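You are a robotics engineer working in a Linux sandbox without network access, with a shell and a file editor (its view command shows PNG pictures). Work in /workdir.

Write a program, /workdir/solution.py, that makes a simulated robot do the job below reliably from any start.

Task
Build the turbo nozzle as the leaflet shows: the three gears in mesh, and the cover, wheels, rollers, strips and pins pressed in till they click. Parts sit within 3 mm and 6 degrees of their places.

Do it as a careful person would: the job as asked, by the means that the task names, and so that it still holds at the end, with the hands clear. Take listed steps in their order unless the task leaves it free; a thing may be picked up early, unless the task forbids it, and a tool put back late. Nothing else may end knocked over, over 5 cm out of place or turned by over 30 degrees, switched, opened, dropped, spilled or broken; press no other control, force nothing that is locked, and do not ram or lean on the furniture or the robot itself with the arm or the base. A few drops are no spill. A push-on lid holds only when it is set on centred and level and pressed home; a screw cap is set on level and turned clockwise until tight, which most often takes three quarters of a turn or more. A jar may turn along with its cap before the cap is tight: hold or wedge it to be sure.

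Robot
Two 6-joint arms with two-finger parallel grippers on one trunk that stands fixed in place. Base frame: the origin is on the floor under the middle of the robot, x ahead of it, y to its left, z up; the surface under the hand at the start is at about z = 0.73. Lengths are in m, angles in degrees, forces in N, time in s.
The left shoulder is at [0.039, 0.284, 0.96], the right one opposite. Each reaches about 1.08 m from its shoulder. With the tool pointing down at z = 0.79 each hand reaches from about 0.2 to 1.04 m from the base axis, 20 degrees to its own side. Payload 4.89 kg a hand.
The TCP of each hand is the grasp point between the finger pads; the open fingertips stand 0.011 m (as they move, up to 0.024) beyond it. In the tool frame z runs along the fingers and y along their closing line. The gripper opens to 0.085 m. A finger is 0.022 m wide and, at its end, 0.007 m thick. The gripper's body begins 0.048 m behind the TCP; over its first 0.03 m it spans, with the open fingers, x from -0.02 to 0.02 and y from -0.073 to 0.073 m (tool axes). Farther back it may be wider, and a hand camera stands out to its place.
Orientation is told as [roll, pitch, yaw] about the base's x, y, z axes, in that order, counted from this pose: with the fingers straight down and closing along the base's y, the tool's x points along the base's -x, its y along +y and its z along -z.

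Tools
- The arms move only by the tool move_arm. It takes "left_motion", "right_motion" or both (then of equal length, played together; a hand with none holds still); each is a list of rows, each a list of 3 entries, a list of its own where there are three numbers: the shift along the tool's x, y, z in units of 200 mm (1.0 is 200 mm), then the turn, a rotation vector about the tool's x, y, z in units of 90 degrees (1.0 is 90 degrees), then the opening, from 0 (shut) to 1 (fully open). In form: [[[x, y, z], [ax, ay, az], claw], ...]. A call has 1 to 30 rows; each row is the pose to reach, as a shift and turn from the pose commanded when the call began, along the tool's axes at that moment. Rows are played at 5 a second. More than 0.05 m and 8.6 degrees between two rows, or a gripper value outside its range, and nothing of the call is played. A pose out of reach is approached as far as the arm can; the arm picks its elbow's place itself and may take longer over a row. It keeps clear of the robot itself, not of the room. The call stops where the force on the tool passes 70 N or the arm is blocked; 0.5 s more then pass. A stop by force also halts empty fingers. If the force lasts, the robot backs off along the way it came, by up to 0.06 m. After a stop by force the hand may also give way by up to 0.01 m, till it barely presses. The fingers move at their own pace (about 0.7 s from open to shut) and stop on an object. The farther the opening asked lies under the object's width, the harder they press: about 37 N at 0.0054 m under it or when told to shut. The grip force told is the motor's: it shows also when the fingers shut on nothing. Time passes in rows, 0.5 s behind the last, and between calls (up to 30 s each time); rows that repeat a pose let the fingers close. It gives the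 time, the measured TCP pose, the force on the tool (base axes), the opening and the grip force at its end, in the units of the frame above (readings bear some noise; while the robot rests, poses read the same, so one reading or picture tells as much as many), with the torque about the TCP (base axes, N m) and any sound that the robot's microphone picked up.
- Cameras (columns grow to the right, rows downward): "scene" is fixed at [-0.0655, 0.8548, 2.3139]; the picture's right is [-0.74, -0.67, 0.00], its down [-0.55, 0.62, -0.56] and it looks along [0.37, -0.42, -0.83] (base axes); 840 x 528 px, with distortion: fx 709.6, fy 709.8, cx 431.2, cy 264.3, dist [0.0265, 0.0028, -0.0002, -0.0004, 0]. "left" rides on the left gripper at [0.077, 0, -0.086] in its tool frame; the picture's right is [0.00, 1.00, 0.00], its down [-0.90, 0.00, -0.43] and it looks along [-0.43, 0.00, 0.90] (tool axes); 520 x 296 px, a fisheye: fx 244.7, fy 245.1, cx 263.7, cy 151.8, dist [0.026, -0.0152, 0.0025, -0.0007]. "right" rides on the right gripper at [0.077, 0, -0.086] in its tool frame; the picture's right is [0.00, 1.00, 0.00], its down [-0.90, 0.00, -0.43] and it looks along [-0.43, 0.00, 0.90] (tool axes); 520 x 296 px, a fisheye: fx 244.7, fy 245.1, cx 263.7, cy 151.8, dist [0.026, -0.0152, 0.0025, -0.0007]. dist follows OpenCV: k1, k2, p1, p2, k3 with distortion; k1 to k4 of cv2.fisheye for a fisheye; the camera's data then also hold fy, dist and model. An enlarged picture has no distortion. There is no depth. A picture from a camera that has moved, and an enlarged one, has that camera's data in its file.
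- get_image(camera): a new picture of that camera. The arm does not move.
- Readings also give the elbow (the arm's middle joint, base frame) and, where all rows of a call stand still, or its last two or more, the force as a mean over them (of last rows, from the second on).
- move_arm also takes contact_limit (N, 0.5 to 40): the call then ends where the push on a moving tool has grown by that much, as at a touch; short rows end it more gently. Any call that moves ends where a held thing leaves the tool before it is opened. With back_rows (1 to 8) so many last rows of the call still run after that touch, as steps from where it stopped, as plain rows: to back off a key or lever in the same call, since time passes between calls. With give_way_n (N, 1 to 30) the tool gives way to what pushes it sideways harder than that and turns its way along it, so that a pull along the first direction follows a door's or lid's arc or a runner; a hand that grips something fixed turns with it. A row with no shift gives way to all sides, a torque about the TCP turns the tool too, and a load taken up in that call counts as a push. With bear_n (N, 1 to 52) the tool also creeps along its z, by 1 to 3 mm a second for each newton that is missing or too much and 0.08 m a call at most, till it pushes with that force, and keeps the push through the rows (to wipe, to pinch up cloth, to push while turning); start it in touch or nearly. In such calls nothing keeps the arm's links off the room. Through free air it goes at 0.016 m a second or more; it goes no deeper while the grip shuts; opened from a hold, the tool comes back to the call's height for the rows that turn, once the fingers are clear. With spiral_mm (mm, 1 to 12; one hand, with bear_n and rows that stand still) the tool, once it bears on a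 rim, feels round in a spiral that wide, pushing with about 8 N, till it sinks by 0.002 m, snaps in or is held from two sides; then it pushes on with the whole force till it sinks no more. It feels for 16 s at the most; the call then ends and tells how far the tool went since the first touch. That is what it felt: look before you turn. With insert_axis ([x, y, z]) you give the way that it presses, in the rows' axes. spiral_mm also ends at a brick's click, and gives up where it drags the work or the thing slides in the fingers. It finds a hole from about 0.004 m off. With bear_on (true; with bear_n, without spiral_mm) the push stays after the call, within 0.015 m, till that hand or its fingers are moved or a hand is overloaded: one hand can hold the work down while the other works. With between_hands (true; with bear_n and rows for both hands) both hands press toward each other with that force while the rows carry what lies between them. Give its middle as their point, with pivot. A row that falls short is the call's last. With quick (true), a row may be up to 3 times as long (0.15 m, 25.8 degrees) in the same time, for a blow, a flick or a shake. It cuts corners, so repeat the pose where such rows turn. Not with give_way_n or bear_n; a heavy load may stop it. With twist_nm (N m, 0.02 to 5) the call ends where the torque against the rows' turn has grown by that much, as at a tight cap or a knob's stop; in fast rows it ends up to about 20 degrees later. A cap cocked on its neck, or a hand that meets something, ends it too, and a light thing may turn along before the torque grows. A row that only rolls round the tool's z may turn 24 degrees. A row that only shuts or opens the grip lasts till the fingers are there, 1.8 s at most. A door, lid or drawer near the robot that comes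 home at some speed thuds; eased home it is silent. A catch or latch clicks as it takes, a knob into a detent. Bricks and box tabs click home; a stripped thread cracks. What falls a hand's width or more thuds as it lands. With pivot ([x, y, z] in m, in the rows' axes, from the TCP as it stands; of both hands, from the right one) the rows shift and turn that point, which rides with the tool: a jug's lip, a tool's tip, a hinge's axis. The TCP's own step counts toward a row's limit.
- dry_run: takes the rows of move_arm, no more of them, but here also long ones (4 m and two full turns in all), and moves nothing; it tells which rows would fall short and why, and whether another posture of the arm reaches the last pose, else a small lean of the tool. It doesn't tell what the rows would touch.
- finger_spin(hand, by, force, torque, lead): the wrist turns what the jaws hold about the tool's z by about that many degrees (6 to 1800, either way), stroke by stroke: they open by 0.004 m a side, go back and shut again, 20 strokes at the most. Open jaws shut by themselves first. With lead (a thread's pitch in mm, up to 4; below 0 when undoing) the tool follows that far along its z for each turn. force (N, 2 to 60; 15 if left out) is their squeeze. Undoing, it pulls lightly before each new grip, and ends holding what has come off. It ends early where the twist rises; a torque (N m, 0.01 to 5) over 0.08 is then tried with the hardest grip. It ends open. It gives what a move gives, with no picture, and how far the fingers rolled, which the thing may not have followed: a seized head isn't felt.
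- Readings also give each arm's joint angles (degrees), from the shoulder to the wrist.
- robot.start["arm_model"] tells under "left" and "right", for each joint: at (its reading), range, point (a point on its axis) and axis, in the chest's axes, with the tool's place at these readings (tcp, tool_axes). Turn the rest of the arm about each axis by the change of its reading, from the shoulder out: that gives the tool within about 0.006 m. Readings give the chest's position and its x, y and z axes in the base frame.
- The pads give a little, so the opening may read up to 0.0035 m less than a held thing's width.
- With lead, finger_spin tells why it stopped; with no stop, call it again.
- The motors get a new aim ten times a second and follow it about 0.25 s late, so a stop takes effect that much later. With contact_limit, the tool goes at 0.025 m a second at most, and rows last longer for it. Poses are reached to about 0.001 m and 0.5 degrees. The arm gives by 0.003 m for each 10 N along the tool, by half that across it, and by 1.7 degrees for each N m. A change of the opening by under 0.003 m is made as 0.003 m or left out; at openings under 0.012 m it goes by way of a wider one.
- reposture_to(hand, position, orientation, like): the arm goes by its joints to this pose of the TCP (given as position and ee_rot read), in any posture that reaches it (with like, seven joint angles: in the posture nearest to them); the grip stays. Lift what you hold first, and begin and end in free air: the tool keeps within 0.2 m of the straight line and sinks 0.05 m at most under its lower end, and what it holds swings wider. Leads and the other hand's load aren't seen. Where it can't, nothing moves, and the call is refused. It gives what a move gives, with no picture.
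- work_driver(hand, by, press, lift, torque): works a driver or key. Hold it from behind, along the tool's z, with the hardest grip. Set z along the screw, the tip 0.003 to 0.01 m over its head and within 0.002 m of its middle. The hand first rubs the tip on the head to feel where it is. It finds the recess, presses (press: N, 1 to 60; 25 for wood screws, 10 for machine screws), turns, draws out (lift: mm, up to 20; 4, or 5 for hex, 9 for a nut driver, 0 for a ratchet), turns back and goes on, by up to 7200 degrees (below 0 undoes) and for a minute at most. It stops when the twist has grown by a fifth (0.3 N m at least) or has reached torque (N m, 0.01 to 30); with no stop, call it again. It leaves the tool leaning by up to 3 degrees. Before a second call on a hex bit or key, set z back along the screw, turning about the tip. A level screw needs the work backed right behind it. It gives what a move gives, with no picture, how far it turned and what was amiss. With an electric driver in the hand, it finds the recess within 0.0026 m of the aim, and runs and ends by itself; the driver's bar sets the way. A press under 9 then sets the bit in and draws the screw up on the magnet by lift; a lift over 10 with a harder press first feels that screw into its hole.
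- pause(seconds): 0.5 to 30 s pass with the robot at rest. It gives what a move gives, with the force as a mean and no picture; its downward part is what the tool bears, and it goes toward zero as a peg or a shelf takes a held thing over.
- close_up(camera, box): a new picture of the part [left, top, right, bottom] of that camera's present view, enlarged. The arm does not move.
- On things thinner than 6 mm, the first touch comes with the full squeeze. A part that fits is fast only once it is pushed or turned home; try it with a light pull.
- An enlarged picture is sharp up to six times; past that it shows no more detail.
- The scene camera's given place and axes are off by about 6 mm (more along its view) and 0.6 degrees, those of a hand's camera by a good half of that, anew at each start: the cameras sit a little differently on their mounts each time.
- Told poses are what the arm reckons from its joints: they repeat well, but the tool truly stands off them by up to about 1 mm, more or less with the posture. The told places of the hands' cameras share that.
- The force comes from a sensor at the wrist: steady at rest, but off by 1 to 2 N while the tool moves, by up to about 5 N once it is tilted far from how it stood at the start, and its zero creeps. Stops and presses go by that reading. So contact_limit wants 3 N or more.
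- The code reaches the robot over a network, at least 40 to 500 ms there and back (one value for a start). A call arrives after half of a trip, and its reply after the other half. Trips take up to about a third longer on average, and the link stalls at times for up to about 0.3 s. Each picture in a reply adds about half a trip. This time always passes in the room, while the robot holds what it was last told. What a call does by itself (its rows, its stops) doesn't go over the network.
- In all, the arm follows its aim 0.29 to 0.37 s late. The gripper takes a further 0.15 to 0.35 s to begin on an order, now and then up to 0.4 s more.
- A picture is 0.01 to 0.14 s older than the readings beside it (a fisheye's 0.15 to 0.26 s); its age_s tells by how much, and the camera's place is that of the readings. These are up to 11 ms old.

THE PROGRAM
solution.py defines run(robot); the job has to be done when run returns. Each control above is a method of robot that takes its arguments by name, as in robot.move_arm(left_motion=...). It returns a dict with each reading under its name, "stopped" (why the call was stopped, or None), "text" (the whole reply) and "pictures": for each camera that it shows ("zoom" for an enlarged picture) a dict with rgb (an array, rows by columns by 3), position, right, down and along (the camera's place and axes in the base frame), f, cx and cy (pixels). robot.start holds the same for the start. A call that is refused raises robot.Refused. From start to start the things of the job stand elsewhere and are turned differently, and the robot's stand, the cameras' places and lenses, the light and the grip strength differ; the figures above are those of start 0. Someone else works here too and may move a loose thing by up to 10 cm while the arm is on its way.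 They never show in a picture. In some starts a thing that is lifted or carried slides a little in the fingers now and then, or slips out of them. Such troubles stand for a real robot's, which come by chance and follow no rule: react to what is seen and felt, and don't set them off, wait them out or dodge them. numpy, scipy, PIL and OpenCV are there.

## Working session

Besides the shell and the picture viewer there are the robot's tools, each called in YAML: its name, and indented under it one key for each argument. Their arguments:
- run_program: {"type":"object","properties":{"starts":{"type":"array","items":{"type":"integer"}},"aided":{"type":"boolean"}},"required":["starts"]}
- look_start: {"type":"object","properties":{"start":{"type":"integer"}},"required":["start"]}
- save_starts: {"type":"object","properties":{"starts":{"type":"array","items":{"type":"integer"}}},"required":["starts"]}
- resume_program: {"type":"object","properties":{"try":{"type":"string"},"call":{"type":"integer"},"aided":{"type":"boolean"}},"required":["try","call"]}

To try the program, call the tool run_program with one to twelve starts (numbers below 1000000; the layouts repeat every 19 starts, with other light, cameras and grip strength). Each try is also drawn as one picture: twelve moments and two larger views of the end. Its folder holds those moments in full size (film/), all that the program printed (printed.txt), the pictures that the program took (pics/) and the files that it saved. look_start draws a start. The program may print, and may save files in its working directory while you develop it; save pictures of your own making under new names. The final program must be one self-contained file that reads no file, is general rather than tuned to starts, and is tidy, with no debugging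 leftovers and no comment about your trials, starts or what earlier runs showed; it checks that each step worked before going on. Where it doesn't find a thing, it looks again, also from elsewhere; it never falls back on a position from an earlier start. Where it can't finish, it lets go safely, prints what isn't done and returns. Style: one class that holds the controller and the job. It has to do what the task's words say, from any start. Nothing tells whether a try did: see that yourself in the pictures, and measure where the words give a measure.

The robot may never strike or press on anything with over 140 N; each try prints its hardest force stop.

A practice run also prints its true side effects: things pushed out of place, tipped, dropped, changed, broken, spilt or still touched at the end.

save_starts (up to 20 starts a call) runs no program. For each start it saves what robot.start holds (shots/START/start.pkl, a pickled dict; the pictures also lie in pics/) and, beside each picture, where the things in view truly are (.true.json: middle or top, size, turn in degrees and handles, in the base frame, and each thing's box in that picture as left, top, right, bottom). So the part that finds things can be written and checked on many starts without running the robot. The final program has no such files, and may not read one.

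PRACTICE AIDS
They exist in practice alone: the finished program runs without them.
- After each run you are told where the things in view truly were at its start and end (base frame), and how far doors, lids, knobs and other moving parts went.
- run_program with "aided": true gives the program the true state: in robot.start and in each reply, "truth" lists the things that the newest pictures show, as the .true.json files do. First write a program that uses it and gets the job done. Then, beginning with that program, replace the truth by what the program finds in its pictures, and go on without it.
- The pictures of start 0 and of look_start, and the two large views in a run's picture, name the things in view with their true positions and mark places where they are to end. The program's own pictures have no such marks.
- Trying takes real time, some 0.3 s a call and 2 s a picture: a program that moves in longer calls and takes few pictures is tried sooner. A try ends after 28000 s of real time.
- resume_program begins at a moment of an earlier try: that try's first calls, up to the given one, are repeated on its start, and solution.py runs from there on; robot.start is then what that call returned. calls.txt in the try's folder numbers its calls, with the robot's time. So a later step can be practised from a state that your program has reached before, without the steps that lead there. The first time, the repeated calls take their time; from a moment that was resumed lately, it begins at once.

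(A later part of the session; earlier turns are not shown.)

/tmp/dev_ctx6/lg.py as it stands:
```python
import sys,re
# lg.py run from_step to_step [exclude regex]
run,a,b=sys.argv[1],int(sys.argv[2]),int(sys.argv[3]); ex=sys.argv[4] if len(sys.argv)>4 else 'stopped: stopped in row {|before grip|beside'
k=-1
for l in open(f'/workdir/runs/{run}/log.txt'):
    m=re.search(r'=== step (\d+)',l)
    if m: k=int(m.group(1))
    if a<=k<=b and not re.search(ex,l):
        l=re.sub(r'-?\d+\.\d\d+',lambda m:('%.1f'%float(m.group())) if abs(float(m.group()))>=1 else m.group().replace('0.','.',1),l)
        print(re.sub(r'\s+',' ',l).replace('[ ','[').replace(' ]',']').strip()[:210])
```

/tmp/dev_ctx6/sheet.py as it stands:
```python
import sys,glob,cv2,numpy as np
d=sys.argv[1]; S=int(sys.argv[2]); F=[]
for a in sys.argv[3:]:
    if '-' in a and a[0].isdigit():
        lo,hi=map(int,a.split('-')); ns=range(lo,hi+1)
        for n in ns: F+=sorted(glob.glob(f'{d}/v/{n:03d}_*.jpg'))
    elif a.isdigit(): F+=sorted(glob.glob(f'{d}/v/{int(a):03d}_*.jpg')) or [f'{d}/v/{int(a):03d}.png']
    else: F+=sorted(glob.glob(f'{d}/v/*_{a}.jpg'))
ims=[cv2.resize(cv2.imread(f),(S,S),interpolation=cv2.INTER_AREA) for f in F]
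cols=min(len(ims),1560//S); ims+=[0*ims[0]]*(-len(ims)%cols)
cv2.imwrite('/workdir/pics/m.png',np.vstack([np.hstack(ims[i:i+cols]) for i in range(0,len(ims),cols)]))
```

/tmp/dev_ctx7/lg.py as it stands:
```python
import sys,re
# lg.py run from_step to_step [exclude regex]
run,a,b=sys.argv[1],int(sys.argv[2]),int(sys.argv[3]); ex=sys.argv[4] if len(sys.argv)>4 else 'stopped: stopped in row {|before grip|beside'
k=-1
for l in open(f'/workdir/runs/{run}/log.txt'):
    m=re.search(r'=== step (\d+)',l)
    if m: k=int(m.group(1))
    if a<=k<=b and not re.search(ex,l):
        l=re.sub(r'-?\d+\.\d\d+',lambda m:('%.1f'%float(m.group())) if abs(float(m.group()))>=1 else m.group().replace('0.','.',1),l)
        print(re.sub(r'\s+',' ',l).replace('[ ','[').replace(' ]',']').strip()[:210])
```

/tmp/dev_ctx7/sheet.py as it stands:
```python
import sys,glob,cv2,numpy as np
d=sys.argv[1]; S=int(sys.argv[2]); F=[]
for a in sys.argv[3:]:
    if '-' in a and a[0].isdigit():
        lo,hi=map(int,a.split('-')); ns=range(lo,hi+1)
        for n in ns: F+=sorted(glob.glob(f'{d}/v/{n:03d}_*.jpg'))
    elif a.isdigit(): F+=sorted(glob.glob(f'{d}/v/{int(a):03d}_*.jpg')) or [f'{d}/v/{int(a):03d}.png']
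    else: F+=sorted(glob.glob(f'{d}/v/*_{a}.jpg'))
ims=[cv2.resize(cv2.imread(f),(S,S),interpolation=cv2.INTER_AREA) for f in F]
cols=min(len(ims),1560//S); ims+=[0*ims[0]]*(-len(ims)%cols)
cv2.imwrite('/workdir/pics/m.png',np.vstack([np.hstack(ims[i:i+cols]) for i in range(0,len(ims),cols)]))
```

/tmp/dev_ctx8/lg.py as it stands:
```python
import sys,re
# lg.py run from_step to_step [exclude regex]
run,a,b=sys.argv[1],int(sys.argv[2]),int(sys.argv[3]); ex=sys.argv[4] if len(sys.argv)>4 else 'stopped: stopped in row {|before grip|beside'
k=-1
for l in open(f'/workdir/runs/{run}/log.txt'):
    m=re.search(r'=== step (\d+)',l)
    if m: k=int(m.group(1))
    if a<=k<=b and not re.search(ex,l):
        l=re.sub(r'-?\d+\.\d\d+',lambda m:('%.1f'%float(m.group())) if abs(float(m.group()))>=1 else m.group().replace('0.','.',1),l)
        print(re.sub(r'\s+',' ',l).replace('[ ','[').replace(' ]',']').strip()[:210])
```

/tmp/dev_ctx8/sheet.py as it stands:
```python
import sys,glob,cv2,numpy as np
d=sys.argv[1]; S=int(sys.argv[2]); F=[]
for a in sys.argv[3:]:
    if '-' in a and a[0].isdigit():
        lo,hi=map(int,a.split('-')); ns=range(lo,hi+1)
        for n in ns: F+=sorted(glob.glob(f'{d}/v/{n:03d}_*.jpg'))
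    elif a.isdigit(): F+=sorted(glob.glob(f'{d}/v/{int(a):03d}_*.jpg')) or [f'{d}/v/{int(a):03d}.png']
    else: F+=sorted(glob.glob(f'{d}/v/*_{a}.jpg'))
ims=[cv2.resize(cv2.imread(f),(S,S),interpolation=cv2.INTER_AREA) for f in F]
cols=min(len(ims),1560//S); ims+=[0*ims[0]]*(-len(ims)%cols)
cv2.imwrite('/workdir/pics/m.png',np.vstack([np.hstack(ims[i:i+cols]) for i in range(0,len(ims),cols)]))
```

run_program:
  starts: [1000,1001,1002,1003,1004,1005,1006,1007,1008,1009,1010,1011]

```text
start 1000: the program ran to its end; ended at 1169 s after 535 calls; force stops 0; side effects: none; picture: runs/030_start1000/film.png
truly, at the start (base frame, m): white bearing block middle [0.42, 0.313, 0.743], turned -93.0 degrees; white bearing block middle [0.558, 0.299, 0.759], turned -143.0 degrees; brush roll middle [0.901, 0.444, 0.746], turned -59.0 degrees; idler gear middle [0.648, 0.407, 0.755], turned -76.0 degrees; yellow turbine middle [0.723, 0.083, 0.762], turned 106.0 degrees; nozzle sole middle [0.72, -0.195, 0.755], turned -90.0 degrees; large rear wheel middle [0.656, -0.19, 0.753], turned -160.0 degrees; small blue roller middle [0.57, -0.16, 0.754], turned -90.0 degrees; bristle strip middle [0.452, -0.105, 0.744], turned -115.0 degrees; red lock pin middle [0.61, -0.403, 0.739], turned -163.0 degrees; large rear wheel middle [0.475, -0.181, 0.753], turned -160.0 degrees; small blue roller middle [0.666, -0.377, 0.739], turned -174.0 degrees; bristle strip middle [0.482, -0.295, 0.748], turned -25.0 degrees; red lock pin middle [0.54, -0.122, 0.751], turned -41.0 degrees; clear turbine cover middle [0.525, 0.415, 0.758], turned -174.0 degrees; nozzle housing middle [0.589, 0.04, 0.763], turned -90.0 degrees
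truly, at the end (base frame, m): white bearing block middle [0.541, 0.138, 0.763], turned 90.0 degrees; white bearing block middle [0.54, -0.056, 0.763], turned -90.0 degrees; brush roll middle [0.54, 0.042, 0.768], turned -90.0 degrees; idler gear middle [0.571, 0.007, 0.768], turned -90.0 degrees; yellow turbine middle [0.592, 0.033, 0.768], turned -90.0 degrees; nozzle sole middle [0.54, 0.041, 0.773], turned -90.0 degrees; large rear wheel middle [0.61, -0.047, 0.77], turned 90.0 degrees; small blue roller middle [0.502, 0.121, 0.779], turned -90.0 degrees; bristle strip middle [0.577, 0.133, 0.771], turned -90.0 degrees; red lock pin middle [0.539, -0.081, 0.767], turned -39.0 degrees; large rear wheel middle [0.611, 0.129, 0.77], turned 89.0 degrees; small blue roller middle [0.501, -0.039, 0.779], turned -91.0 degrees; bristle strip middle [0.576, -0.051, 0.771], turned -91.0 degrees; red lock pin middle [0.541, 0.163, 0.767], turned 101.0 degrees; clear turbine cover middle [0.595, 0.041, 0.777], turned -91.0 degrees
The turbo nozzle is built.

start 1001: the program ran to its end; ended at 1037 s after 442 calls; force stops 0; side effects: none; picture: runs/030_start1001/film.png
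truly, at the start (base frame, m): white bearing block middle [0.516, 0.399, 0.759], turned 82.0 degrees; white bearing block middle [0.536, 0.466, 0.759], turned 60.0 degrees; brush roll middle [0.77, 0.36, 0.761], turned -90.0 degrees; idler gear middle [0.721, 0.362, 0.755], turned 32.0 degrees; yellow turbine middle [0.69, 0.297, 0.764], turned -90.0 degrees; nozzle sole middle [0.77, -0.145, 0.755], turned -90.0 degrees; large rear wheel middle [0.69, -0.11, 0.763], turned -90.0 degrees; small blue roller middle [0.791, 0.053, 0.751], turned 151.0 degrees; bristle strip middle [0.741, -0.311, 0.748], turned -10.0 degrees; red lock pin middle [0.658, -0.188, 0.751], turned 134.0 degrees; large rear wheel middle [0.654, -0.299, 0.753], turned -16.0 degrees; small blue roller middle [0.62, -0.18, 0.754], turned -90.0 degrees; bristle strip middle [0.481, -0.206, 0.741], turned -49.0 degrees; red lock pin middle [0.598, -0.085, 0.751], turned 98.0 degrees; clear turbine cover middle [0.612, 0.472, 0.757], turned 91.0 degrees; nozzle housing middle [0.639, 0.09, 0.763], turned -90.0 degrees
truly, at the end (base frame, m): white bearing block middle [0.592, 0.187, 0.763], turned 90.0 degrees; white bearing block middle [0.593, -0.006, 0.763], turned 90.0 degrees; brush roll middle [0.593, 0.09, 0.768], turned -90.0 degrees; idler gear middle [0.624, 0.057, 0.768], turned 90.0 degrees; yellow turbine middle [0.645, 0.083, 0.768], turned -90.0 degrees; nozzle sole middle [0.592, 0.091, 0.773], turned -90.0 degrees; large rear wheel middle [0.663, 0.002, 0.77], turned -90.0 degrees; small blue roller middle [0.554, 0.17, 0.779], turned -90.0 degrees; bristle strip middle [0.629, 0.182, 0.771], turned -90.0 degrees; red lock pin middle [0.593, 0.212, 0.767], turned 100.0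 degrees; large rear wheel middle [0.663, 0.178, 0.77], turned 90.0 degrees; small blue roller middle [0.554, 0.01, 0.779], turned -90.0 degrees; bristle strip middle [0.629, -0.002, 0.771], turned -90.0 degrees; red lock pin middle [0.593, -0.032, 0.767], turned -78.0 degrees; clear turbine cover middle [0.648, 0.09, 0.777], turned -90.0 degrees
The turbo nozzle is built.

start 1002: the program ran to its end; ended at 890 s after 421 calls; force stops 0; side effects: none; picture: runs/030_start1002/film.png
truly, at the start (base frame, m): white bearing block middle [0.555, 0.237, 0.759], turned 88.0 degrees; white bearing block middle [0.529, 0.38, 0.759], turned -2.0 degrees; brush roll middle [0.77, 0.26, 0.761], turned -90.0 degrees; idler gear middle [0.729, 0.405, 0.743], turned 55.0 degrees; yellow turbine middle [0.658, 0.199, 0.762], turned 28.0 degrees; nozzle sole middle [0.77, -0.245, 0.755], turned -90.0 degrees; large rear wheel middle [0.715, -0.239, 0.753], turned -163.0 degrees; small blue roller middle [0.655, -0.181, 0.751], turned 94.0 degrees; bristle strip middle [0.513, -0.247, 0.748], turned 138.0 degrees; red lock pin middle [0.479, -0.216, 0.739], turned 86.0 degrees; large rear wheel middle [0.667, -0.303, 0.753], turned -163.0 degrees; small blue roller middle [0.62, -0.28, 0.754], turned -90.0 degrees; bristle strip middle [0.596, -0.438, 0.741], turned -150.0 degrees; red lock pin middle [0.671, -0.39, 0.751], turned -73.0 degrees; clear turbine cover middle [0.505, 0.295, 0.755], turned 13.0 degrees; nozzle housing middle [0.639, -0.01, 0.763], turned -90.0 degrees
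truly, at the end (base frame, m): white bearing block middle [0.592, -0.107, 0.763], turned 90.0 degrees; white bearing block middle [0.592, 0.088, 0.763], turned -90.0 degrees; brush roll middle [0.592, -0.009, 0.768], turned -90.0 degrees; idler gear middle [0.623, -0.044, 0.768], turned 90.0 degrees; yellow turbine middle [0.645, -0.018, 0.768], turned -90.0 degrees; nozzle sole middle [0.592, -0.01, 0.773], turned -90.0 degrees; large rear wheel middle [0.662, -0.098, 0.77], turned -90.0 degrees; small blue roller middle [0.553, 0.071, 0.779], turned -90.0 degrees; bristle strip middle [0.628, 0.082, 0.771], turned 90.0 degrees; red lock pin middle [0.592, 0.113, 0.767], turned -170.0 degrees; large rear wheel middle [0.662, 0.078, 0.77], turned -90.0 degrees; small blue roller middle [0.553, -0.089, 0.779], turned -90.0 degrees; bristle strip middle [0.628, -0.102, 0.771], turned 90.0 degrees; red lock pin middle [0.592, -0.131, 0.767], turned -92.0 degrees; clear turbine cover middle [0.647, -0.01, 0.777], turned -90.0 degrees
The turbo nozzle is built.

start 1003: the program ran to its end; ended at 1574 s after 578 calls; force stops 0; side effects: tn cover on the floor; picture: runs/030_start1003/film.png
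truly, at the start (base frame, m): white bearing block middle [0.584, 0.373, 0.736], turned 174.0 degrees; white bearing block middle [0.481, 0.136, 0.736], turned -77.0 degrees; brush roll middle [0.8, 0.273, 0.758], turned 68.0 degrees; idler gear middle [0.698, 0.277, 0.755], turned 127.0 degrees; yellow turbine middle [0.69, 0.148, 0.764], turned -90.0 degrees; nozzle sole middle [0.77, -0.295, 0.755], turned -90.0 degrees; large rear wheel middle [0.69, -0.26, 0.763], turned -90.0 degrees; small blue roller middle [0.633, -0.289, 0.751], turned -102.0 degrees; bristle strip middle [0.498, -0.22, 0.747], turned 90.0 degrees; red lock pin middle [0.729, -0.544, 0.739], turned -116.0 degrees; large rear wheel middle [0.661, -0.387, 0.753], turned -10.0 degrees; small blue roller middle [0.625, -0.452, 0.751], turned 153.0 degrees; bristle strip middle [0.511, -0.438, 0.747], turned 134.0 degrees; red lock pin middle [0.668, -0.453, 0.751], turned 166.0 degrees; clear turbine cover middle [0.535, 0.235, 0.758], turned -82.0 degrees; nozzle housing middle [0.639, -0.06, 0.763], turned -90.0 degrees
truly, at the end (base frame, m): white bearing block middle [0.591, -0.157, 0.763], turned -90.0 degrees; white bearing block middle [0.591, 0.037, 0.763], turned 90.0 degrees; brush roll middle [0.591, -0.06, 0.768], turned -90.0 degrees; idler gear middle [0.621, -0.094, 0.768], turned 90.0 degrees; yellow turbine middle [0.643, -0.068, 0.768], turned -89.0 degrees; nozzle sole middle [0.77, -0.295, 0.755], turned -90.0 degrees; large rear wheel middle [0.69, -0.26, 0.763], turned -90.0 degrees; small blue roller middle [0.633, -0.289, 0.751], turned -102.0 degrees; bristle strip middle [0.498, -0.22, 0.747], turned 90.0 degrees; red lock pin middle [0.729, -0.544, 0.739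], turned -116.0 degrees; large rear wheel middle [0.661, -0.387, 0.753], turned -155.0 degrees; small blue roller middle [0.625, -0.452, 0.751], turned 153.0 degrees; bristle strip middle [0.511, -0.438, 0.747], turned 134.0 degrees; red lock pin middle [0.668, -0.453, 0.751], turned 166.0 degrees; clear turbine cover middle [-0.402, 0.569, 0.016], turned 37.0 degrees
Not built in: cover, roller, roller, bristle strip, bristle strip, wheel, wheel, sole, lock pin, lock pin.

start 1004: the program ran to its end; ended at 882 s after 423 calls; force stops 0; side effects: none; picture: runs/030_start1004/film.png
truly, at the start (base frame, m): white bearing block middle [0.503, 0.272, 0.759], turned -52.0 degrees; white bearing block middle [0.539, 0.357, 0.747], turned 3.0 degrees; brush roll middle [0.879, 0.203, 0.746], turned 23.0 degrees; idler gear middle [0.642, 0.337, 0.755], turned 7.0 degrees; yellow turbine middle [0.639, 0.147, 0.764], turned -90.0 degrees; nozzle sole middle [0.72, -0.295, 0.755], turned -90.0 degrees; large rear wheel middle [0.64, -0.26, 0.763], turned -90.0 degrees; small blue roller middle [0.57, -0.26, 0.754], turned -90.0 degrees; bristle strip middle [0.452, -0.243, 0.745], turned 132.0 degrees; red lock pin middle [0.571, -0.396, 0.759], turned -109.0 degrees; large rear wheel middle [0.624, -0.366, 0.753], turned -160.0 degrees; small blue roller middle [0.526, -0.312, 0.751], turned 51.0 degrees; bristle strip middle [0.455, -0.401, 0.745], turned -7.0 degrees; red lock pin middle [0.673, -0.48, 0.739], turned -136.0 degrees; clear turbine cover middle [0.504, 0.145, 0.758], turned -121.0 degrees; nozzle housing middle [0.589, -0.06, 0.763], turned -90.0 degrees
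truly, at the end (base frame, m): white bearing block middle [0.542, -0.156, 0.763], turned -90.0 degrees; white bearing block middle [0.542, 0.038, 0.763], turned -90.0 degrees; brush roll middle [0.542, -0.059, 0.768], turned -90.0 degrees; idler gear middle [0.573, -0.093, 0.768], turned 90.0 degrees; yellow turbine middle [0.594, -0.067, 0.768], turned -90.0 degrees; nozzle sole middle [0.542, -0.059, 0.773], turned -90.0 degrees; large rear wheel middle [0.612, -0.147, 0.77], turned -90.0 degrees; small blue roller middle [0.503, 0.021, 0.779], turned -90.0 degrees; bristle strip middle [0.578, 0.033, 0.771], turned 90.0 degrees; red lock pin middle [0.542, -0.181, 0.767], turned 175.0 degrees; large rear wheel middle [0.612, 0.029, 0.77], turned 90.0 degrees; small blue roller middle [0.503, -0.139, 0.779], turned 90.0 degrees; bristle strip middle [0.578, -0.151, 0.771], turned 90.0 degrees; red lock pin middle [0.542, 0.063, 0.767], turned 139.0 degrees; clear turbine cover middle [0.597, -0.059, 0.777], turned -90.0 degrees
The turbo nozzle is built.

start 1005: the program ran to its end; ended at 893 s after 424 calls; force stops 0; side effects: none; picture: runs/030_start1005/film.png
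truly, at the start (base frame, m): white bearing block middle [0.74, 0.237, 0.759], turned 157.0 degrees; white bearing block middle [0.627, 0.273, 0.759], turned -133.0 degrees; brush roll middle [0.87, 0.21, 0.761], turned -90.0 degrees; idler gear middle [0.824, 0.289, 0.755], turned 17.0 degrees; yellow turbine middle [0.79, 0.147, 0.764], turned -90.0 degrees; nozzle sole middle [0.87, -0.295, 0.755], turned -90.0 degrees; large rear wheel middle [0.895, -0.126, 0.753], turned -31.0 degrees; small blue roller middle [0.743, -0.228, 0.751], turned 166.0 degrees; bristle strip middle [0.669, -0.25, 0.748], turned -133.0 degrees; red lock pin middle [0.744, -0.442, 0.751], turned 12.0 degrees; large rear wheel middle [0.768, -0.301, 0.753], turned -31.0 degrees; small blue roller middle [0.601, -0.265, 0.739], turned -85.0 degrees; bristle strip middle [0.586, -0.445, 0.742], turned 156.0 degrees; red lock pin middle [0.695, -0.326, 0.751], turned 24.0 degrees; clear turbine cover middle [0.667, 0.121, 0.758], turned 0.0 degrees; nozzle housing middle [0.739, -0.06, 0.763], turned -90.0 degrees
truly, at the end (base frame, m): white bearing block middle [0.692, 0.037, 0.763], turned 90.0 degrees; white bearing block middle [0.692, -0.157, 0.763], turned -90.0 degrees; brush roll middle [0.692, -0.059, 0.768], turned -90.0 degrees; idler gear middle [0.723, -0.093, 0.768], turned 90.0 degrees; yellow turbine middle [0.744, -0.067, 0.768], turned -90.0 degrees; nozzle sole middle [0.692, -0.06, 0.773], turned -90.0 degrees; large rear wheel middle [0.762, -0.147, 0.77], turned 90.0 degrees; small blue roller middle [0.653, 0.021, 0.779], turned 90.0 degrees; bristle strip middle [0.728, -0.151, 0.771], turned -90.0 degrees; red lock pin middle [0.692, 0.063, 0.767],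 turned 122.0 degrees; large rear wheel middle [0.762, 0.029, 0.77], turned 90.0 degrees; small blue roller middle [0.653, -0.139, 0.779], turned 90.0 degrees; bristle strip middle [0.728, 0.033, 0.771], turned 90.0 degrees; red lock pin middle [0.692, -0.181, 0.767], turned -62.0 degrees; clear turbine cover middle [0.747, -0.059, 0.777], turned -90.0 degrees
The turbo nozzle is built.

start 1006: the program ran to its end; ended at 1076 s after 426 calls; force stops 0; side effects: none; picture: runs/030_start1006/film.png
truly, at the start (base frame, m): white bearing block middle [0.653, 0.38, 0.736], turned 53.0 degrees; white bearing block middle [0.734, 0.217, 0.759], turned -87.0 degrees; brush roll middle [0.87, 0.21, 0.761], turned -90.0 degrees; idler gear middle [0.783, 0.334, 0.755], turned -66.0 degrees; yellow turbine middle [0.71, 0.146, 0.762], turned 103.0 degrees; nozzle sole middle [0.87, -0.295, 0.755], turned -90.0 degrees; large rear wheel middle [0.766, -0.237, 0.753], turned -174.0 degrees; small blue roller middle [0.72, -0.26, 0.754], turned -90.0 degrees; bristle strip middle [0.635, -0.262, 0.748], turned -125.0 degrees; red lock pin middle [0.698, -0.303, 0.751], turned 103.0 degrees; large rear wheel middle [0.76, -0.468, 0.744], turned -90.0 degrees; small blue roller middle [0.574, -0.195, 0.739], turned -30.0 degrees; bristle strip middle [0.516, -0.359, 0.736], turned -56.0 degrees; red lock pin middle [0.754, -0.424, 0.751], turned -128.0 degrees; clear turbine cover middle [0.591, 0.26, 0.753], turned -93.0 degrees; nozzle housing middle [0.739, -0.06, 0.763], turned -90.0 degrees
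truly, at the end (base frame, m): white bearing block middle [0.693, 0.038, 0.763], turned 89.0 degrees; white bearing block middle [0.693, -0.156, 0.763], turned -90.0 degrees; brush roll middle [0.693, -0.059, 0.768], turned -90.0 degrees; idler gear middle [0.723, -0.093, 0.768], turned -90.0 degrees; yellow turbine middle [0.745, -0.066, 0.768], turned -90.0 degrees; nozzle sole middle [0.692, -0.059, 0.773], turned -90.0 degrees; large rear wheel middle [0.763, 0.029, 0.77], turned -90.0 degrees; small blue roller middle [0.654, 0.021, 0.779], turned -90.0 degrees; bristle strip middle [0.729, -0.151, 0.771], turned -90.0 degrees; red lock pin middle [0.693, -0.181, 0.767], turned -109.0 degrees; large rear wheel middle [0.763, -0.147, 0.77], turned -90.0 degrees; small blue roller middle [0.654, -0.139, 0.779], turned 90.0 degrees; bristle strip middle [0.729, 0.033, 0.771], turned 90.0 degrees; red lock pin middle [0.693, 0.063, 0.767], turned 125.0 degrees; clear turbine cover middle [0.748, -0.059, 0.777], turned -90.0 degrees
The turbo nozzle is built.

start 1007: the program ran to its end; ended at 1182 s after 453 calls; force stops 0; side effects: none; picture: runs/030_start1007/film.png
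truly, at the start (base frame, m): white bearing block middle [0.587, 0.433, 0.759], turned -54.0 degrees; white bearing block middle [0.504, 0.358, 0.747], turned -161.0 degrees; brush roll middle [0.925, 0.405, 0.746], turned -78.0 degrees; idler gear middle [0.654, 0.344, 0.755], turned 116.0 degrees; yellow turbine middle [0.69, 0.247, 0.764], turned -90.0 degrees; nozzle sole middle [0.77, -0.195, 0.755], turned -90.0 degrees; large rear wheel middle [0.782, 0.006, 0.753], turned -157.0 degrees; small blue roller middle [0.64, -0.136, 0.751], turned 40.0 degrees; bristle strip middle [0.499, -0.011, 0.743], turned -125.0 degrees; red lock pin middle [0.491, -0.165, 0.746], turned 169.0 degrees; large rear wheel middle [0.661, -0.24, 0.753], turned -157.0 degrees; small blue roller middle [0.599, -0.217, 0.751], turned 95.0 degrees; bristle strip middle [0.582, -0.337, 0.748], turned 94.0 degrees; red lock pin middle [0.649, -0.344, 0.751], turned 58.0 degrees; clear turbine cover middle [0.511, 0.261, 0.755], turned 167.0 degrees; nozzle housing middle [0.639, 0.04, 0.763], turned -90.0 degrees
truly, at the end (base frame, m): white bearing block middle [0.59, -0.058, 0.763], turned -90.0 degrees; white bearing block middle [0.591, 0.136, 0.763], turned -91.0 degrees; brush roll middle [0.591, 0.039, 0.768], turned -90.0 degrees; idler gear middle [0.621, 0.005, 0.768], turned 90.0 degrees; yellow turbine middle [0.643, 0.031, 0.768], turned -90.0 degrees; nozzle sole middle [0.591, 0.039, 0.773], turned -90.0 degrees; large rear wheel middle [0.661, 0.127, 0.77], turned 90.0 degrees; small blue roller middle [0.552, 0.119, 0.779], turned 89.0 degrees; bristle strip middle [0.626, -0.053, 0.771], turned 90.0 degrees; red lock pin middle [0.591, 0.161, 0.767], turned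 81.0 degrees; large rear wheel middle [0.66, -0.049, 0.77], turned 90.0 degrees; small blue roller middle [0.551, -0.041, 0.779], turned 89.0 degrees; bristle strip middle [0.627, 0.131, 0.771], turned 90.0 degrees; red lock pin middle [0.589, -0.083, 0.769], turned -74.0 degrees; clear turbine cover middle [0.645, 0.039, 0.777], turned -90.0 degrees
The turbo nozzle is built.

start 1008: the program ran to its end; ended at 1049 s after 441 calls; force stops 0; side effects: none; picture: runs/030_start1008/film.png
truly, at the start (base frame, m): white bearing block middle [0.523, 0.379, 0.759], turned 115.0 degrees; white bearing block middle [0.556, 0.316, 0.759], turned -7.0 degrees; brush roll middle [0.77, 0.26, 0.761], turned -90.0 degrees; idler gear middle [0.719, 0.335, 0.755], turned -19.0 degrees; yellow turbine middle [0.69, 0.198, 0.764], turned -90.0 degrees; nozzle sole middle [0.77, -0.245, 0.755], turned -90.0 degrees; large rear wheel middle [0.778, -0.019, 0.753], turned -83.0 degrees; small blue roller middle [0.66, -0.208, 0.751], turned 60.0 degrees; bristle strip middle [0.528, -0.246, 0.748], turned -166.0 degrees; red lock pin middle [0.704, -0.405, 0.751], turned 29.0 degrees; large rear wheel middle [0.708, -0.309, 0.753], turned -83.0 degrees; small blue roller middle [0.601, -0.18, 0.751], turned 107.0 degrees; bristle strip middle [0.597, -0.435, 0.742], turned -41.0 degrees; red lock pin middle [0.632, -0.329, 0.751], turned -137.0 degrees; clear turbine cover middle [0.502, 0.22, 0.754], turned 29.0 degrees; nozzle housing middle [0.639, -0.01, 0.763], turned -90.0 degrees
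truly, at the end (base frame, m): white bearing block middle [0.592, 0.089, 0.763], turned 90.0 degrees; white bearing block middle [0.592, -0.106, 0.763], turned -90.0 degrees; brush roll middle [0.593, -0.008, 0.768], turned -90.0 degrees; idler gear middle [0.623, -0.043, 0.768], turned -90.0 degrees; yellow turbine middle [0.644, -0.016, 0.768], turned -90.0 degrees; nozzle sole middle [0.593, -0.008, 0.773], turned -90.0 degrees; large rear wheel middle [0.663, -0.097, 0.77], turned -90.0 degrees; small blue roller middle [0.554, -0.089, 0.779], turned -90.0 degrees; bristle strip middle [0.629, 0.083, 0.771], turned 90.0 degrees; red lock pin middle [0.593, 0.113, 0.767], turned 116.0 degrees; large rear wheel middle [0.663, 0.079, 0.77], turned -90.0 degrees; small blue roller middle [0.554, 0.071, 0.779], turned -90.0 degrees; bristle strip middle [0.629, -0.101, 0.771], turned 90.0 degrees; red lock pin middle [0.593, -0.131, 0.767], turned -75.0 degrees; clear turbine cover middle [0.648, -0.009, 0.777], turned -90.0 degrees
The turbo nozzle is built.

start 1009: the program ran to its end; ended at 981 s after 432 calls; force stops 0; side effects: none; picture: runs/030_start1009/film.png
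truly, at the start (base frame, m): white bearing block middle [0.578, 0.285, 0.759], turned -73.0 degrees; white bearing block middle [0.592, 0.358, 0.747], turned -37.0 degrees; brush roll middle [0.72, 0.21, 0.761], turned -90.0 degrees; idler gear middle [0.633, 0.305, 0.755], turned -25.0 degrees; yellow turbine middle [0.598, 0.13, 0.762], turned 163.0 degrees; nozzle sole middle [0.72, -0.295, 0.755], turned -90.0 degrees; large rear wheel middle [0.609, -0.266, 0.753], turned 179.0 degrees; small blue roller middle [0.733, -0.099, 0.751], turned 97.0 degrees; bristle strip middle [0.46, -0.231, 0.747], turned 148.0 degrees; red lock pin middle [0.703, -0.464, 0.751], turned 16.0 degrees; large rear wheel middle [0.534, -0.301, 0.753], turned 179.0 degrees; small blue roller middle [0.442, -0.303, 0.739], turned 76.0 degrees; bristle strip middle [0.427, -0.46, 0.736], turned -103.0 degrees; red lock pin middle [0.808, -0.384, 0.739], turned -90.0 degrees; clear turbine cover middle [0.502, 0.151, 0.758], turned -113.0 degrees; nozzle housing middle [0.589, -0.06, 0.763], turned -90.0 degrees
truly, at the end (base frame, m): white bearing block middle [0.542, -0.157, 0.763], turned -90.0 degrees; white bearing block middle [0.542, 0.037, 0.763], turned -89.0 degrees; brush roll middle [0.543, -0.06, 0.768], turned -90.0 degrees; idler gear middle [0.573, -0.093, 0.768], turned -90.0 degrees; yellow turbine middle [0.594, -0.068, 0.768], turned -90.0 degrees; nozzle sole middle [0.542, -0.06, 0.773], turned -90.0 degrees; large rear wheel middle [0.612, -0.148, 0.77], turned -90.0 degrees; small blue roller middle [0.503, -0.14, 0.779], turned 90.0 degrees; bristle strip middle [0.578, 0.032, 0.771], turned 90.0 degrees; red lock pin middle [0.542, 0.062, 0.767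], turned 109.0 degrees; large rear wheel middle [0.612, 0.028, 0.77], turned 90.0 degrees; small blue roller middle [0.503, 0.02, 0.779], turned 90.0 degrees; bristle strip middle [0.578, -0.152, 0.771], turned -90.0 degrees; red lock pin middle [0.542, -0.182, 0.767], turned -101.0 degrees; clear turbine cover middle [0.597, -0.06, 0.777], turned -90.0 degrees
The turbo nozzle is built.

start 1010: the program ran to its end; ended at 1009 s after 468 calls; force stops 0; side effects: none; picture: runs/030_start1010/film.png
truly, at the start (base frame, m): white bearing block middle [0.451, 0.127, 0.747], turned 92.0 degrees; white bearing block middle [0.441, 0.196, 0.736], turned 7.0 degrees; brush roll middle [0.72, 0.21, 0.761], turned -90.0 degrees; idler gear middle [0.616, 0.28, 0.755], turned -84.0 degrees; yellow turbine middle [0.64, 0.148, 0.764], turned -90.0 degrees; nozzle sole middle [0.711, -0.37, 0.755], turned -85.0 degrees; large rear wheel middle [0.749, -0.123, 0.753], turned -142.0 degrees; small blue roller middle [0.594, -0.232, 0.751], turned -90.0 degrees; bristle strip middle [0.471, -0.278, 0.748], turned -124.0 degrees; red lock pin middle [0.532, -0.264, 0.751], turned -129.0 degrees; large rear wheel middle [0.595, -0.375, 0.753], turned -142.0 degrees; small blue roller middle [0.608, -0.29, 0.751], turned 106.0 degrees; bristle strip middle [0.479, -0.456, 0.748], turned -12.0 degrees; red lock pin middle [0.599, -0.481, 0.739], turned -71.0 degrees; clear turbine cover middle [0.482, 0.268, 0.758], turned -118.0 degrees; nozzle housing middle [0.589, -0.06, 0.763], turned -90.0 degrees
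truly, at the end (base frame, m): white bearing block middle [0.542, -0.158, 0.763], turned 90.0 degrees; white bearing block middle [0.542, 0.037, 0.763], turned 89.0 degrees; brush roll middle [0.542, -0.06, 0.768], turned -90.0 degrees; idler gear middle [0.573, -0.094, 0.768], turned -90.0 degrees; yellow turbine middle [0.594, -0.068, 0.768], turned -90.0 degrees; nozzle sole middle [0.542, -0.06, 0.773], turned -90.0 degrees; large rear wheel middle [0.612, 0.028, 0.77], turned -90.0 degrees; small blue roller middle [0.503, 0.02, 0.779], turned 90.0 degrees; bristle strip middle [0.578, -0.152, 0.771], turned -90.0 degrees; red lock pin middle [0.541, -0.183, 0.768], turned -87.0 degrees; large rear wheel middle [0.612, -0.148, 0.77], turned -90.0 degrees; small blue roller middle [0.503, -0.14, 0.779], turned -90.0 degrees; bristle strip middle [0.578, 0.032, 0.771], turned 90.0 degrees; red lock pin middle [0.542, 0.062, 0.767], turned 17.0 degrees; clear turbine cover middle [0.597, -0.06, 0.777], turned -90.0 degrees
The turbo nozzle is built.

start 1011: the program ran to its end; ended at 1022 s after 473 calls; force stops 0; side effects: none; picture: runs/030_start1011/film.png
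truly, at the start (base frame, m): white bearing block middle [0.562, 0.176, 0.759], turned -151.0 degrees; white bearing block middle [0.583, 0.407, 0.747], turned -25.0 degrees; brush roll middle [0.766, 0.28, 0.757], turned -179.0 degrees; idler gear middle [0.407, 0.027, 0.739], turned 17.0 degrees; yellow turbine middle [0.64, 0.197, 0.764], turned -90.0 degrees; nozzle sole middle [0.72, -0.245, 0.755], turned -90.0 degrees; large rear wheel middle [0.614, -0.188, 0.753], turned -5.0 degrees; small blue roller middle [0.729, 0.089, 0.751], turned -10.0 degrees; bristle strip middle [0.521, -0.219, 0.748], turned -78.0 degrees; red lock pin middle [0.61, -0.274, 0.751], turned 144.0 degrees; large rear wheel middle [0.59, -0.399, 0.753], turned -5.0 degrees; small blue roller middle [0.663, -0.301, 0.751], turned -175.0 degrees; bristle strip middle [0.396, -0.348, 0.736], turned -7.0 degrees; red lock pin middle [0.46, -0.217, 0.743], turned -162.0 degrees; clear turbine cover middle [0.547, 0.262, 0.758], turned 47.0 degrees; nozzle housing middle [0.589, -0.01, 0.763], turned -90.0 degrees
truly, at the end (base frame, m): white bearing block middle [0.542, -0.107, 0.763], turned -90.0 degrees; white bearing block middle [0.543, 0.087, 0.763], turned -90.0 degrees; brush roll middle [0.542, -0.01, 0.768], turned -90.0 degrees; idler gear middle [0.573, -0.044, 0.768], turned -90.0 degrees; yellow turbine middle [0.595, -0.017, 0.768], turned -90.0 degrees; nozzle sole middle [0.542, -0.009, 0.773], turned -90.0 degrees; large rear wheel middle [0.612, 0.078, 0.77], turned -90.0 degrees; small blue roller middle [0.503, -0.09, 0.779], turned -90.0 degrees; bristle strip middle [0.578, -0.102, 0.771], turned 90.0 degrees; red lock pin middle [0.542, -0.132, 0.767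], turned -104.0 degrees; large rear wheel middle [0.612, -0.098, 0.77], turned -90.0 degrees; small blue roller middle [0.503, 0.07, 0.779], turned 90.0 degrees; bristle strip middle [0.578, 0.082, 0.771], turned 90.0 degrees; red lock pin middle [0.542, 0.112, 0.767], turned 86.0 degrees; clear turbine cover middle [0.597, -0.01, 0.777], turned -90.0 degrees
The turbo nozzle is built.
```

```bash
cd /workdir; cat /tmp/syn0.txt; python3 dev/st.py 030; python3 dev/lg.py 030_start1003 5 6 | cut -c1-190 | head -30; python3 dev/lg.py 030_start1007 13 15 | cut -c1-190
```

```text
160 ((541), (40)) 7:rP([0. 1.] z4 lean0 0s)rP([0. 1.] z4 lean0 0s)rP([ 0. -1.] z4 lean0 0s)rP([ 0. -1.] z4 lean0 1s)rP([0. 1.] z4 lean20 1s)rP([0. 1.] z4 lean20 1s)rP([ 0. -1.] z4 lean20 0s)rP([ 0. -1.] z4 lean20 0s)rP([0. 1.] z10 lean40 0s)rP([ 0. -1.] z10 lean40 0s)rP([0. 1.] z4 lean0 0s)rP([0. 1.] z4 lean0 0s)rP([0. 1.] z4 lean0 0s)rP([ 0. -1.] z4 lean0 0s) **FAIL roller [230.  42.   1.] up [ 0.06 -0.53  0.85]** 699s
109 ((641), (40)) 6:vRrP([1. 0.] z14 lean0 0s)vF 8:v26vF 9:v25vF 117s
41 ((641), (90)) 6:vRrP([-1.  0.] z2 lean0 0s)F 8:v25vF 76s
55 ((691), (90)) 8:v25vF 13:vRrP([ 0. -1.] z1 lean0 0s)vF 87s
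74 ((541), (90)) 2:vRrP([0.9 0.5] z3 lean20 1s)vF 108s
140 ((641), (40)) 8:v26vF 60s
150 ((641), (-60)) 1:v24F 8:v26vF 46s
18 ((691), (-10)) 8:v26vF 48s
1000 0:vDL.vFhl 2:?F 3:F~~ 4:Fhl^hl 8:vv~F 12:FDL.F~ 14:FDL.vFs
1001 2:F~ 3:F~ 8:vvF 9:vvF
1002 8:vv~F
1003 0:Fm?.F 1:FDL.F 2:FF
1004 3:F~ 8:vm?.vF 9:vv~~F
1005 3:F~
1006 3:F~ 8:vF~ 9:v~F
1007 3:F~ 4:Fl^l^ 9:v~F 14:Fsh
1008 4:F~ 5:Flh 9:vm?.vF
1009 9:vvvF
1010 0:NvvF 2:F~CA~F 4:F~ 14:Fs
1011 8:v~F 9:v~F 12:FDL.F 14:vDL.vF
389 === step 5 cover call 191 real 759 cpu 73
397 inspect cover -> cover [-55.5 295.1 15.6] [-0. .01 1.] 1.1 .70 .87 -.42 pic 73
405 way round [.71 .31]
405 plan left final c0.4 w52 1/ 0> 0/ 0 open 64 59 to [55. 0. 32.9] tip [0. 0. 10.9] pic 75
414 gripped 52 51.9 34.8 [-.25 -.04 0.9] [-.19 -.04 .62 0.1 .06 .32]
416 in hand [.19 -.02 0.1 .16 -.02 -0.3] .76 144 pic 77
418 stopped: stopped in row 7 (left hand): the held thing left the tool; the commanded pose is now the measured one {} [-88.0 233.2 -0.3 .19 .11 6.4]
419 LOST cover [-33.0 233.1 114.6] .00
426 scan [-33.0 233.1] [('cover', [-144.0, 275.0, 2.0], 1.0)] pic 78
432 inspect cover -> cover [-144.1 275.0 3.1] [0. -.01 -1.] 1.1 .68 .76 -.71 pic 80
432 plan NONE
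432 PUSH [-104.0 205.5 -8.7] [-26. 45.0 0. 0. 0. 0.]
453 scan [-130.0 250.5] [('cover', [-166.0, 307.0, 3.0], .92)] pic 81
461 inspect cover -> cover [-165.9 307.4 2.6] [.01 .01 1.] 1.0 .68 .73 -1.5 pic 83
469 way round [.79 .81]
469 plan left final c1.1 w52 14/ 0> 15/ 0 open 64 59 to [55. 0. 32.9] tip [0. .64 12.6] pic 85
484 gripped 52 2.8 29.9 [-0.2 .29 .54] [0.3 .21 -.04 .17 -.27 -.05]
494 inspect cover -> cover [-141.5 310.6 3.0] [-0. 0. -1.] 1.0 .67 .70 -.63 pic 88
494 plan NONE
494 PUSH [-102.1 242.3 -8.6] [-26. 45.0 0. 0. 0. 0.]
514 scan [-128.1 287.3] [('cover', [-161.0, 341.0, 3.0], 1.2)] pic 89
520 inspect cover -> cover [-160.8 341.7 4.2] [-0. -.01 -1.] 1.0 .63 .77 .48 pic 91
520 plan NONE
520 PUSH [-104. 285.0 -7.5] [-36.8 36.8 0. 0. 0. 0.]
541 scan [-140.8 321.8] [('cover', [-190.0, 367.0, 4.0], 1.2)] pic 92
547 inspect cover -> cover [-189.8 367.2 2.7] [-.01 -.02 -1.] 1.0 .61 .80 -1.9 pic 94
547 plan NONE
547 PUSH [-121.4 327.7 -9.9] [-45.0 26. 0. 0. 0. 0.]
567 scan [-166.5 353.7] [('cover', [-222.0, 384.0, 3.0], 1.1)] pic 95
575 inspect cover -> cover [-221.1 383.6 2.7] [0. .01 1.] 1.1 .66 .76 -1.4 pic 97
1005 === step 13 lock pin call 394 real 1820 cpu 128
1015 inspect lock pin -> lock pin [-99.3 -204.9 -5.0] [0. -1. -.01] 1.1 .71 .83 -1.0 pic 130
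1015 plan right VIA c7.1 w18 -45/ 0> 45/ 0 open 30 25 to [-180. -177. -4.2] tip [0. -.99 -.24] pic 130
1032 gripped 17.6 17.9 35.0 [.16 -0.7 .81] [.21 .21 -.52 .03 -.07 -.02]
1034 in hand [.17 -.16 .04 .26 -.08 -0.] .83 116 pic 132
1047 in hand [-.13 -.08 .06 0. .05 .09] .81 117 pic 133
1051 touch [.12 .29 -.14 -0. 0. -0.] [1.9 0.1 0.4]
1062 inspect lock pin -> lock pin [-180.9 -176.7 -4.3] [-0.2 -0. .98] 1.2 .78 .84 .06 pic 135
1062 plan right final c9.5 w18 60/ 0>-30/ 0 open 30 22 to [0. 122. 29.9] tip [0. -3.0 -2.2] pic 135
1080 gripped 17.6 17.9 34.7 [-.54 1.4 1.5] [-.13 -0.3 .46 -0.3 -.15 .12]
1082 in hand [-.07 .25 .54 0. -0.1 0.] .84 122 pic 137
1091 in hand [-.12 -.44 .14 -.05 -.04 0.] .77 126 pic 138
1091 housing here [.92 .71 -.39 -.02 -.01 -.02] .54 490
1099 touch [.09 -.46 8.9 -.04 .14 -.04] F [0.8 -0.3 -1.6] at w 17.9
1101 heard: snap
1101 push 24 [.09 .04 .89 -.61 -.11 -.13] F [-2.3 -2.9 13.9] at [-9. 5.] w 17.9
1104 eased [.29 -.16 .99 -.13 .04 .02] F [-0.7 -1.3 5.5] at [-7. 38.] w 17.6
1106 housing here [1.2 .65 -.18 -.01 .02 -.03] .56 417
1106 seated [.11 .44 1.3 .28 .03 -0.] .73 126 off 1.5 clicked pic 139
1106 === step 14 lock pin call 431 real 1997 cpu 137
1117 inspect lock pin -> lock pin [53.7 -379.8 7.0] [0. 0. 1.] 1.2 .77 .80 -.88 pic 141
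1117 plan right final c8.2 w18 -45/ 0> 45/ 0 open 30 25 to [0. -122. 29.9] tip [0. .19 -.94] pic 141
1132 gripped 17.6 17.6 34.9 [-.38 -.53 .51] [.11 -.49 0.7 -.24 .15 .05]
1134 in hand [-.24 -.24 1. -0. -.27 .02] .83 98 pic 143
1142 in hand [-.19 .41 .44 -0. .09 0.] .84 98 pic 144
1142 housing here [2.2 .89 -.02 .01 -0. .17] .50 215
1149 touch [-.25 -.09 11.7 -0.1 -.03 -.17] F [-0.5 0.6 -0.8] at w 17.6
1167 felt [-3.9 -1.7 2.8 1.5 -.54 2.7] F [-0.4 -0.1 6.7] at [55. 22.] w 17.6
1169 heard: snap
1169 push 24 [-3.8 -1.7 -.24 2.0 -.72 2.9] F [8.9 -1.5 19.1] at [15. 0.] w 17.6
1171 eased [-3.9 -1.2 .06 1.1 -.75 2.7] F [12.6 -0.8 4.6] at [71. -7.] w 17.6
1175 short [-4.2 .89 -1.9 .11 1.0 .41]
1175 housing here [-1.4 -.89 -.41 .02 0. -.27] .54 294
1175 seated [-.55 -0.2 2.3 .63 -1.6 -0.] .77 108 off 2.7 clicked pic 145
1175 === step 15 None call 452 real 2177 cpu 141
```

```bash
cd /workdir; python3 dev/lg.py 030_start1003 5 6 'before|scan' | cut -c1-190 | sed -n 24,70p; python3 dev/sheet.py runs/030_start1003 400 79 80 82 84 85 86 >/dev/null; cp pics/m.png pics/m1.png;  python3 dev/sheet.py runs/030_start1007 520 144 145 >/dev/null; ls runs/030_start1007 runs/030_start1007/film
```

```text
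547 PUSH [-121.4 327.7 -9.9] [-45.0 26. 0. 0. 0. 0.]
575 inspect cover -> cover [-221.1 383.6 2.7] [0. .01 1.] 1.1 .66 .76 -1.4 pic 97
583 way round [.82 .78]
583 plan left final c0.9 w52 16/ 0> 15/ 0 open 64 59 to [55. 0. 32.9] tip [0. .64 12.6] pic 99
592 gripped 52 2.8 29.7 [-.37 -.28 .55] [.01 -.08 -.08 .22 -.01 -.02]
601 inspect cover -> cover [-198.4 393.3 2.5] [-0. -.01 -1.] 1.0 .68 .69 -1.7 pic 102
601 plan NONE
601 PUSH [-141.8 336.6 -9.7] [-36.8 36.8 0. 0. 0. 0.]
630 inspect cover -> cover [-226.7 416.9 2.6] [-0. .01 -1.] 1.0 .66 .75 -1.2 pic 105
630 plan NONE
630 PUSH [-157.0 376.6 -9.2] [-45.0 26. 0. 0. 0. 0.]
660 inspect cover -> cover [-261.2 435. 2.6] [0. -.01 -1.] 1.1 .67 .78 -1.5 pic 108
660 plan NONE
660 PUSH [-240.7 358.5 -.78] [-13.5 50.2 0. 0. 0. 0.]
691 inspect cover -> cover [-275.9 469.0 3.1] [0. -.01 -1.] 1.1 .70 .80 -.84 pic 111
691 plan NONE
691 PUSH [-255.6 393.5 -0.2] [-13.5 50.2 0. 0. 0. 0.]
724 inspect cover -> cover [-291.0 503.9 3.8] [0. -.01 -1.] 1.1 .71 .77 -.06 pic 114
724 plan NONE
724 PUSH [-221.4 463.7 0.5] [-45.0 26. 0. 0. 0. 0.]
1142 inspect cover -> cover [-324.4 520.1 3.2] [0. .01 -1.] 1.1 .64 .82 -.95 pic 156
1142 plan NONE
1142 PUSH [-303.9 443.5 -.15] [-13.5 50.2 0. 0. 0. 0.]
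1158 heard: thud, thud, thud
1564 === step 5 None call 577 real 2645 cpu 465
runs/030_start1007:
calls.txt
film
film.png
log.txt
pics
printed.txt
solution.py
state00.pkl
state01.pkl
state02.pkl
state03.pkl
state04.pkl
state05.pkl
state06.pkl
state07.pkl
state08.pkl
state09.pkl
state10.pkl
state11.pkl
state12.pkl
state13.pkl
state14.pkl
state15.pkl
v

runs/030_start1007/film:
00_0s.png
01_42s.png
02_80s.png
03_135s.png
04_196s.png
05_277s.png
06_392s.png
07_550s.png
08_768s.png
09_900s.png
10_1051s.png
11_1182s.png
```

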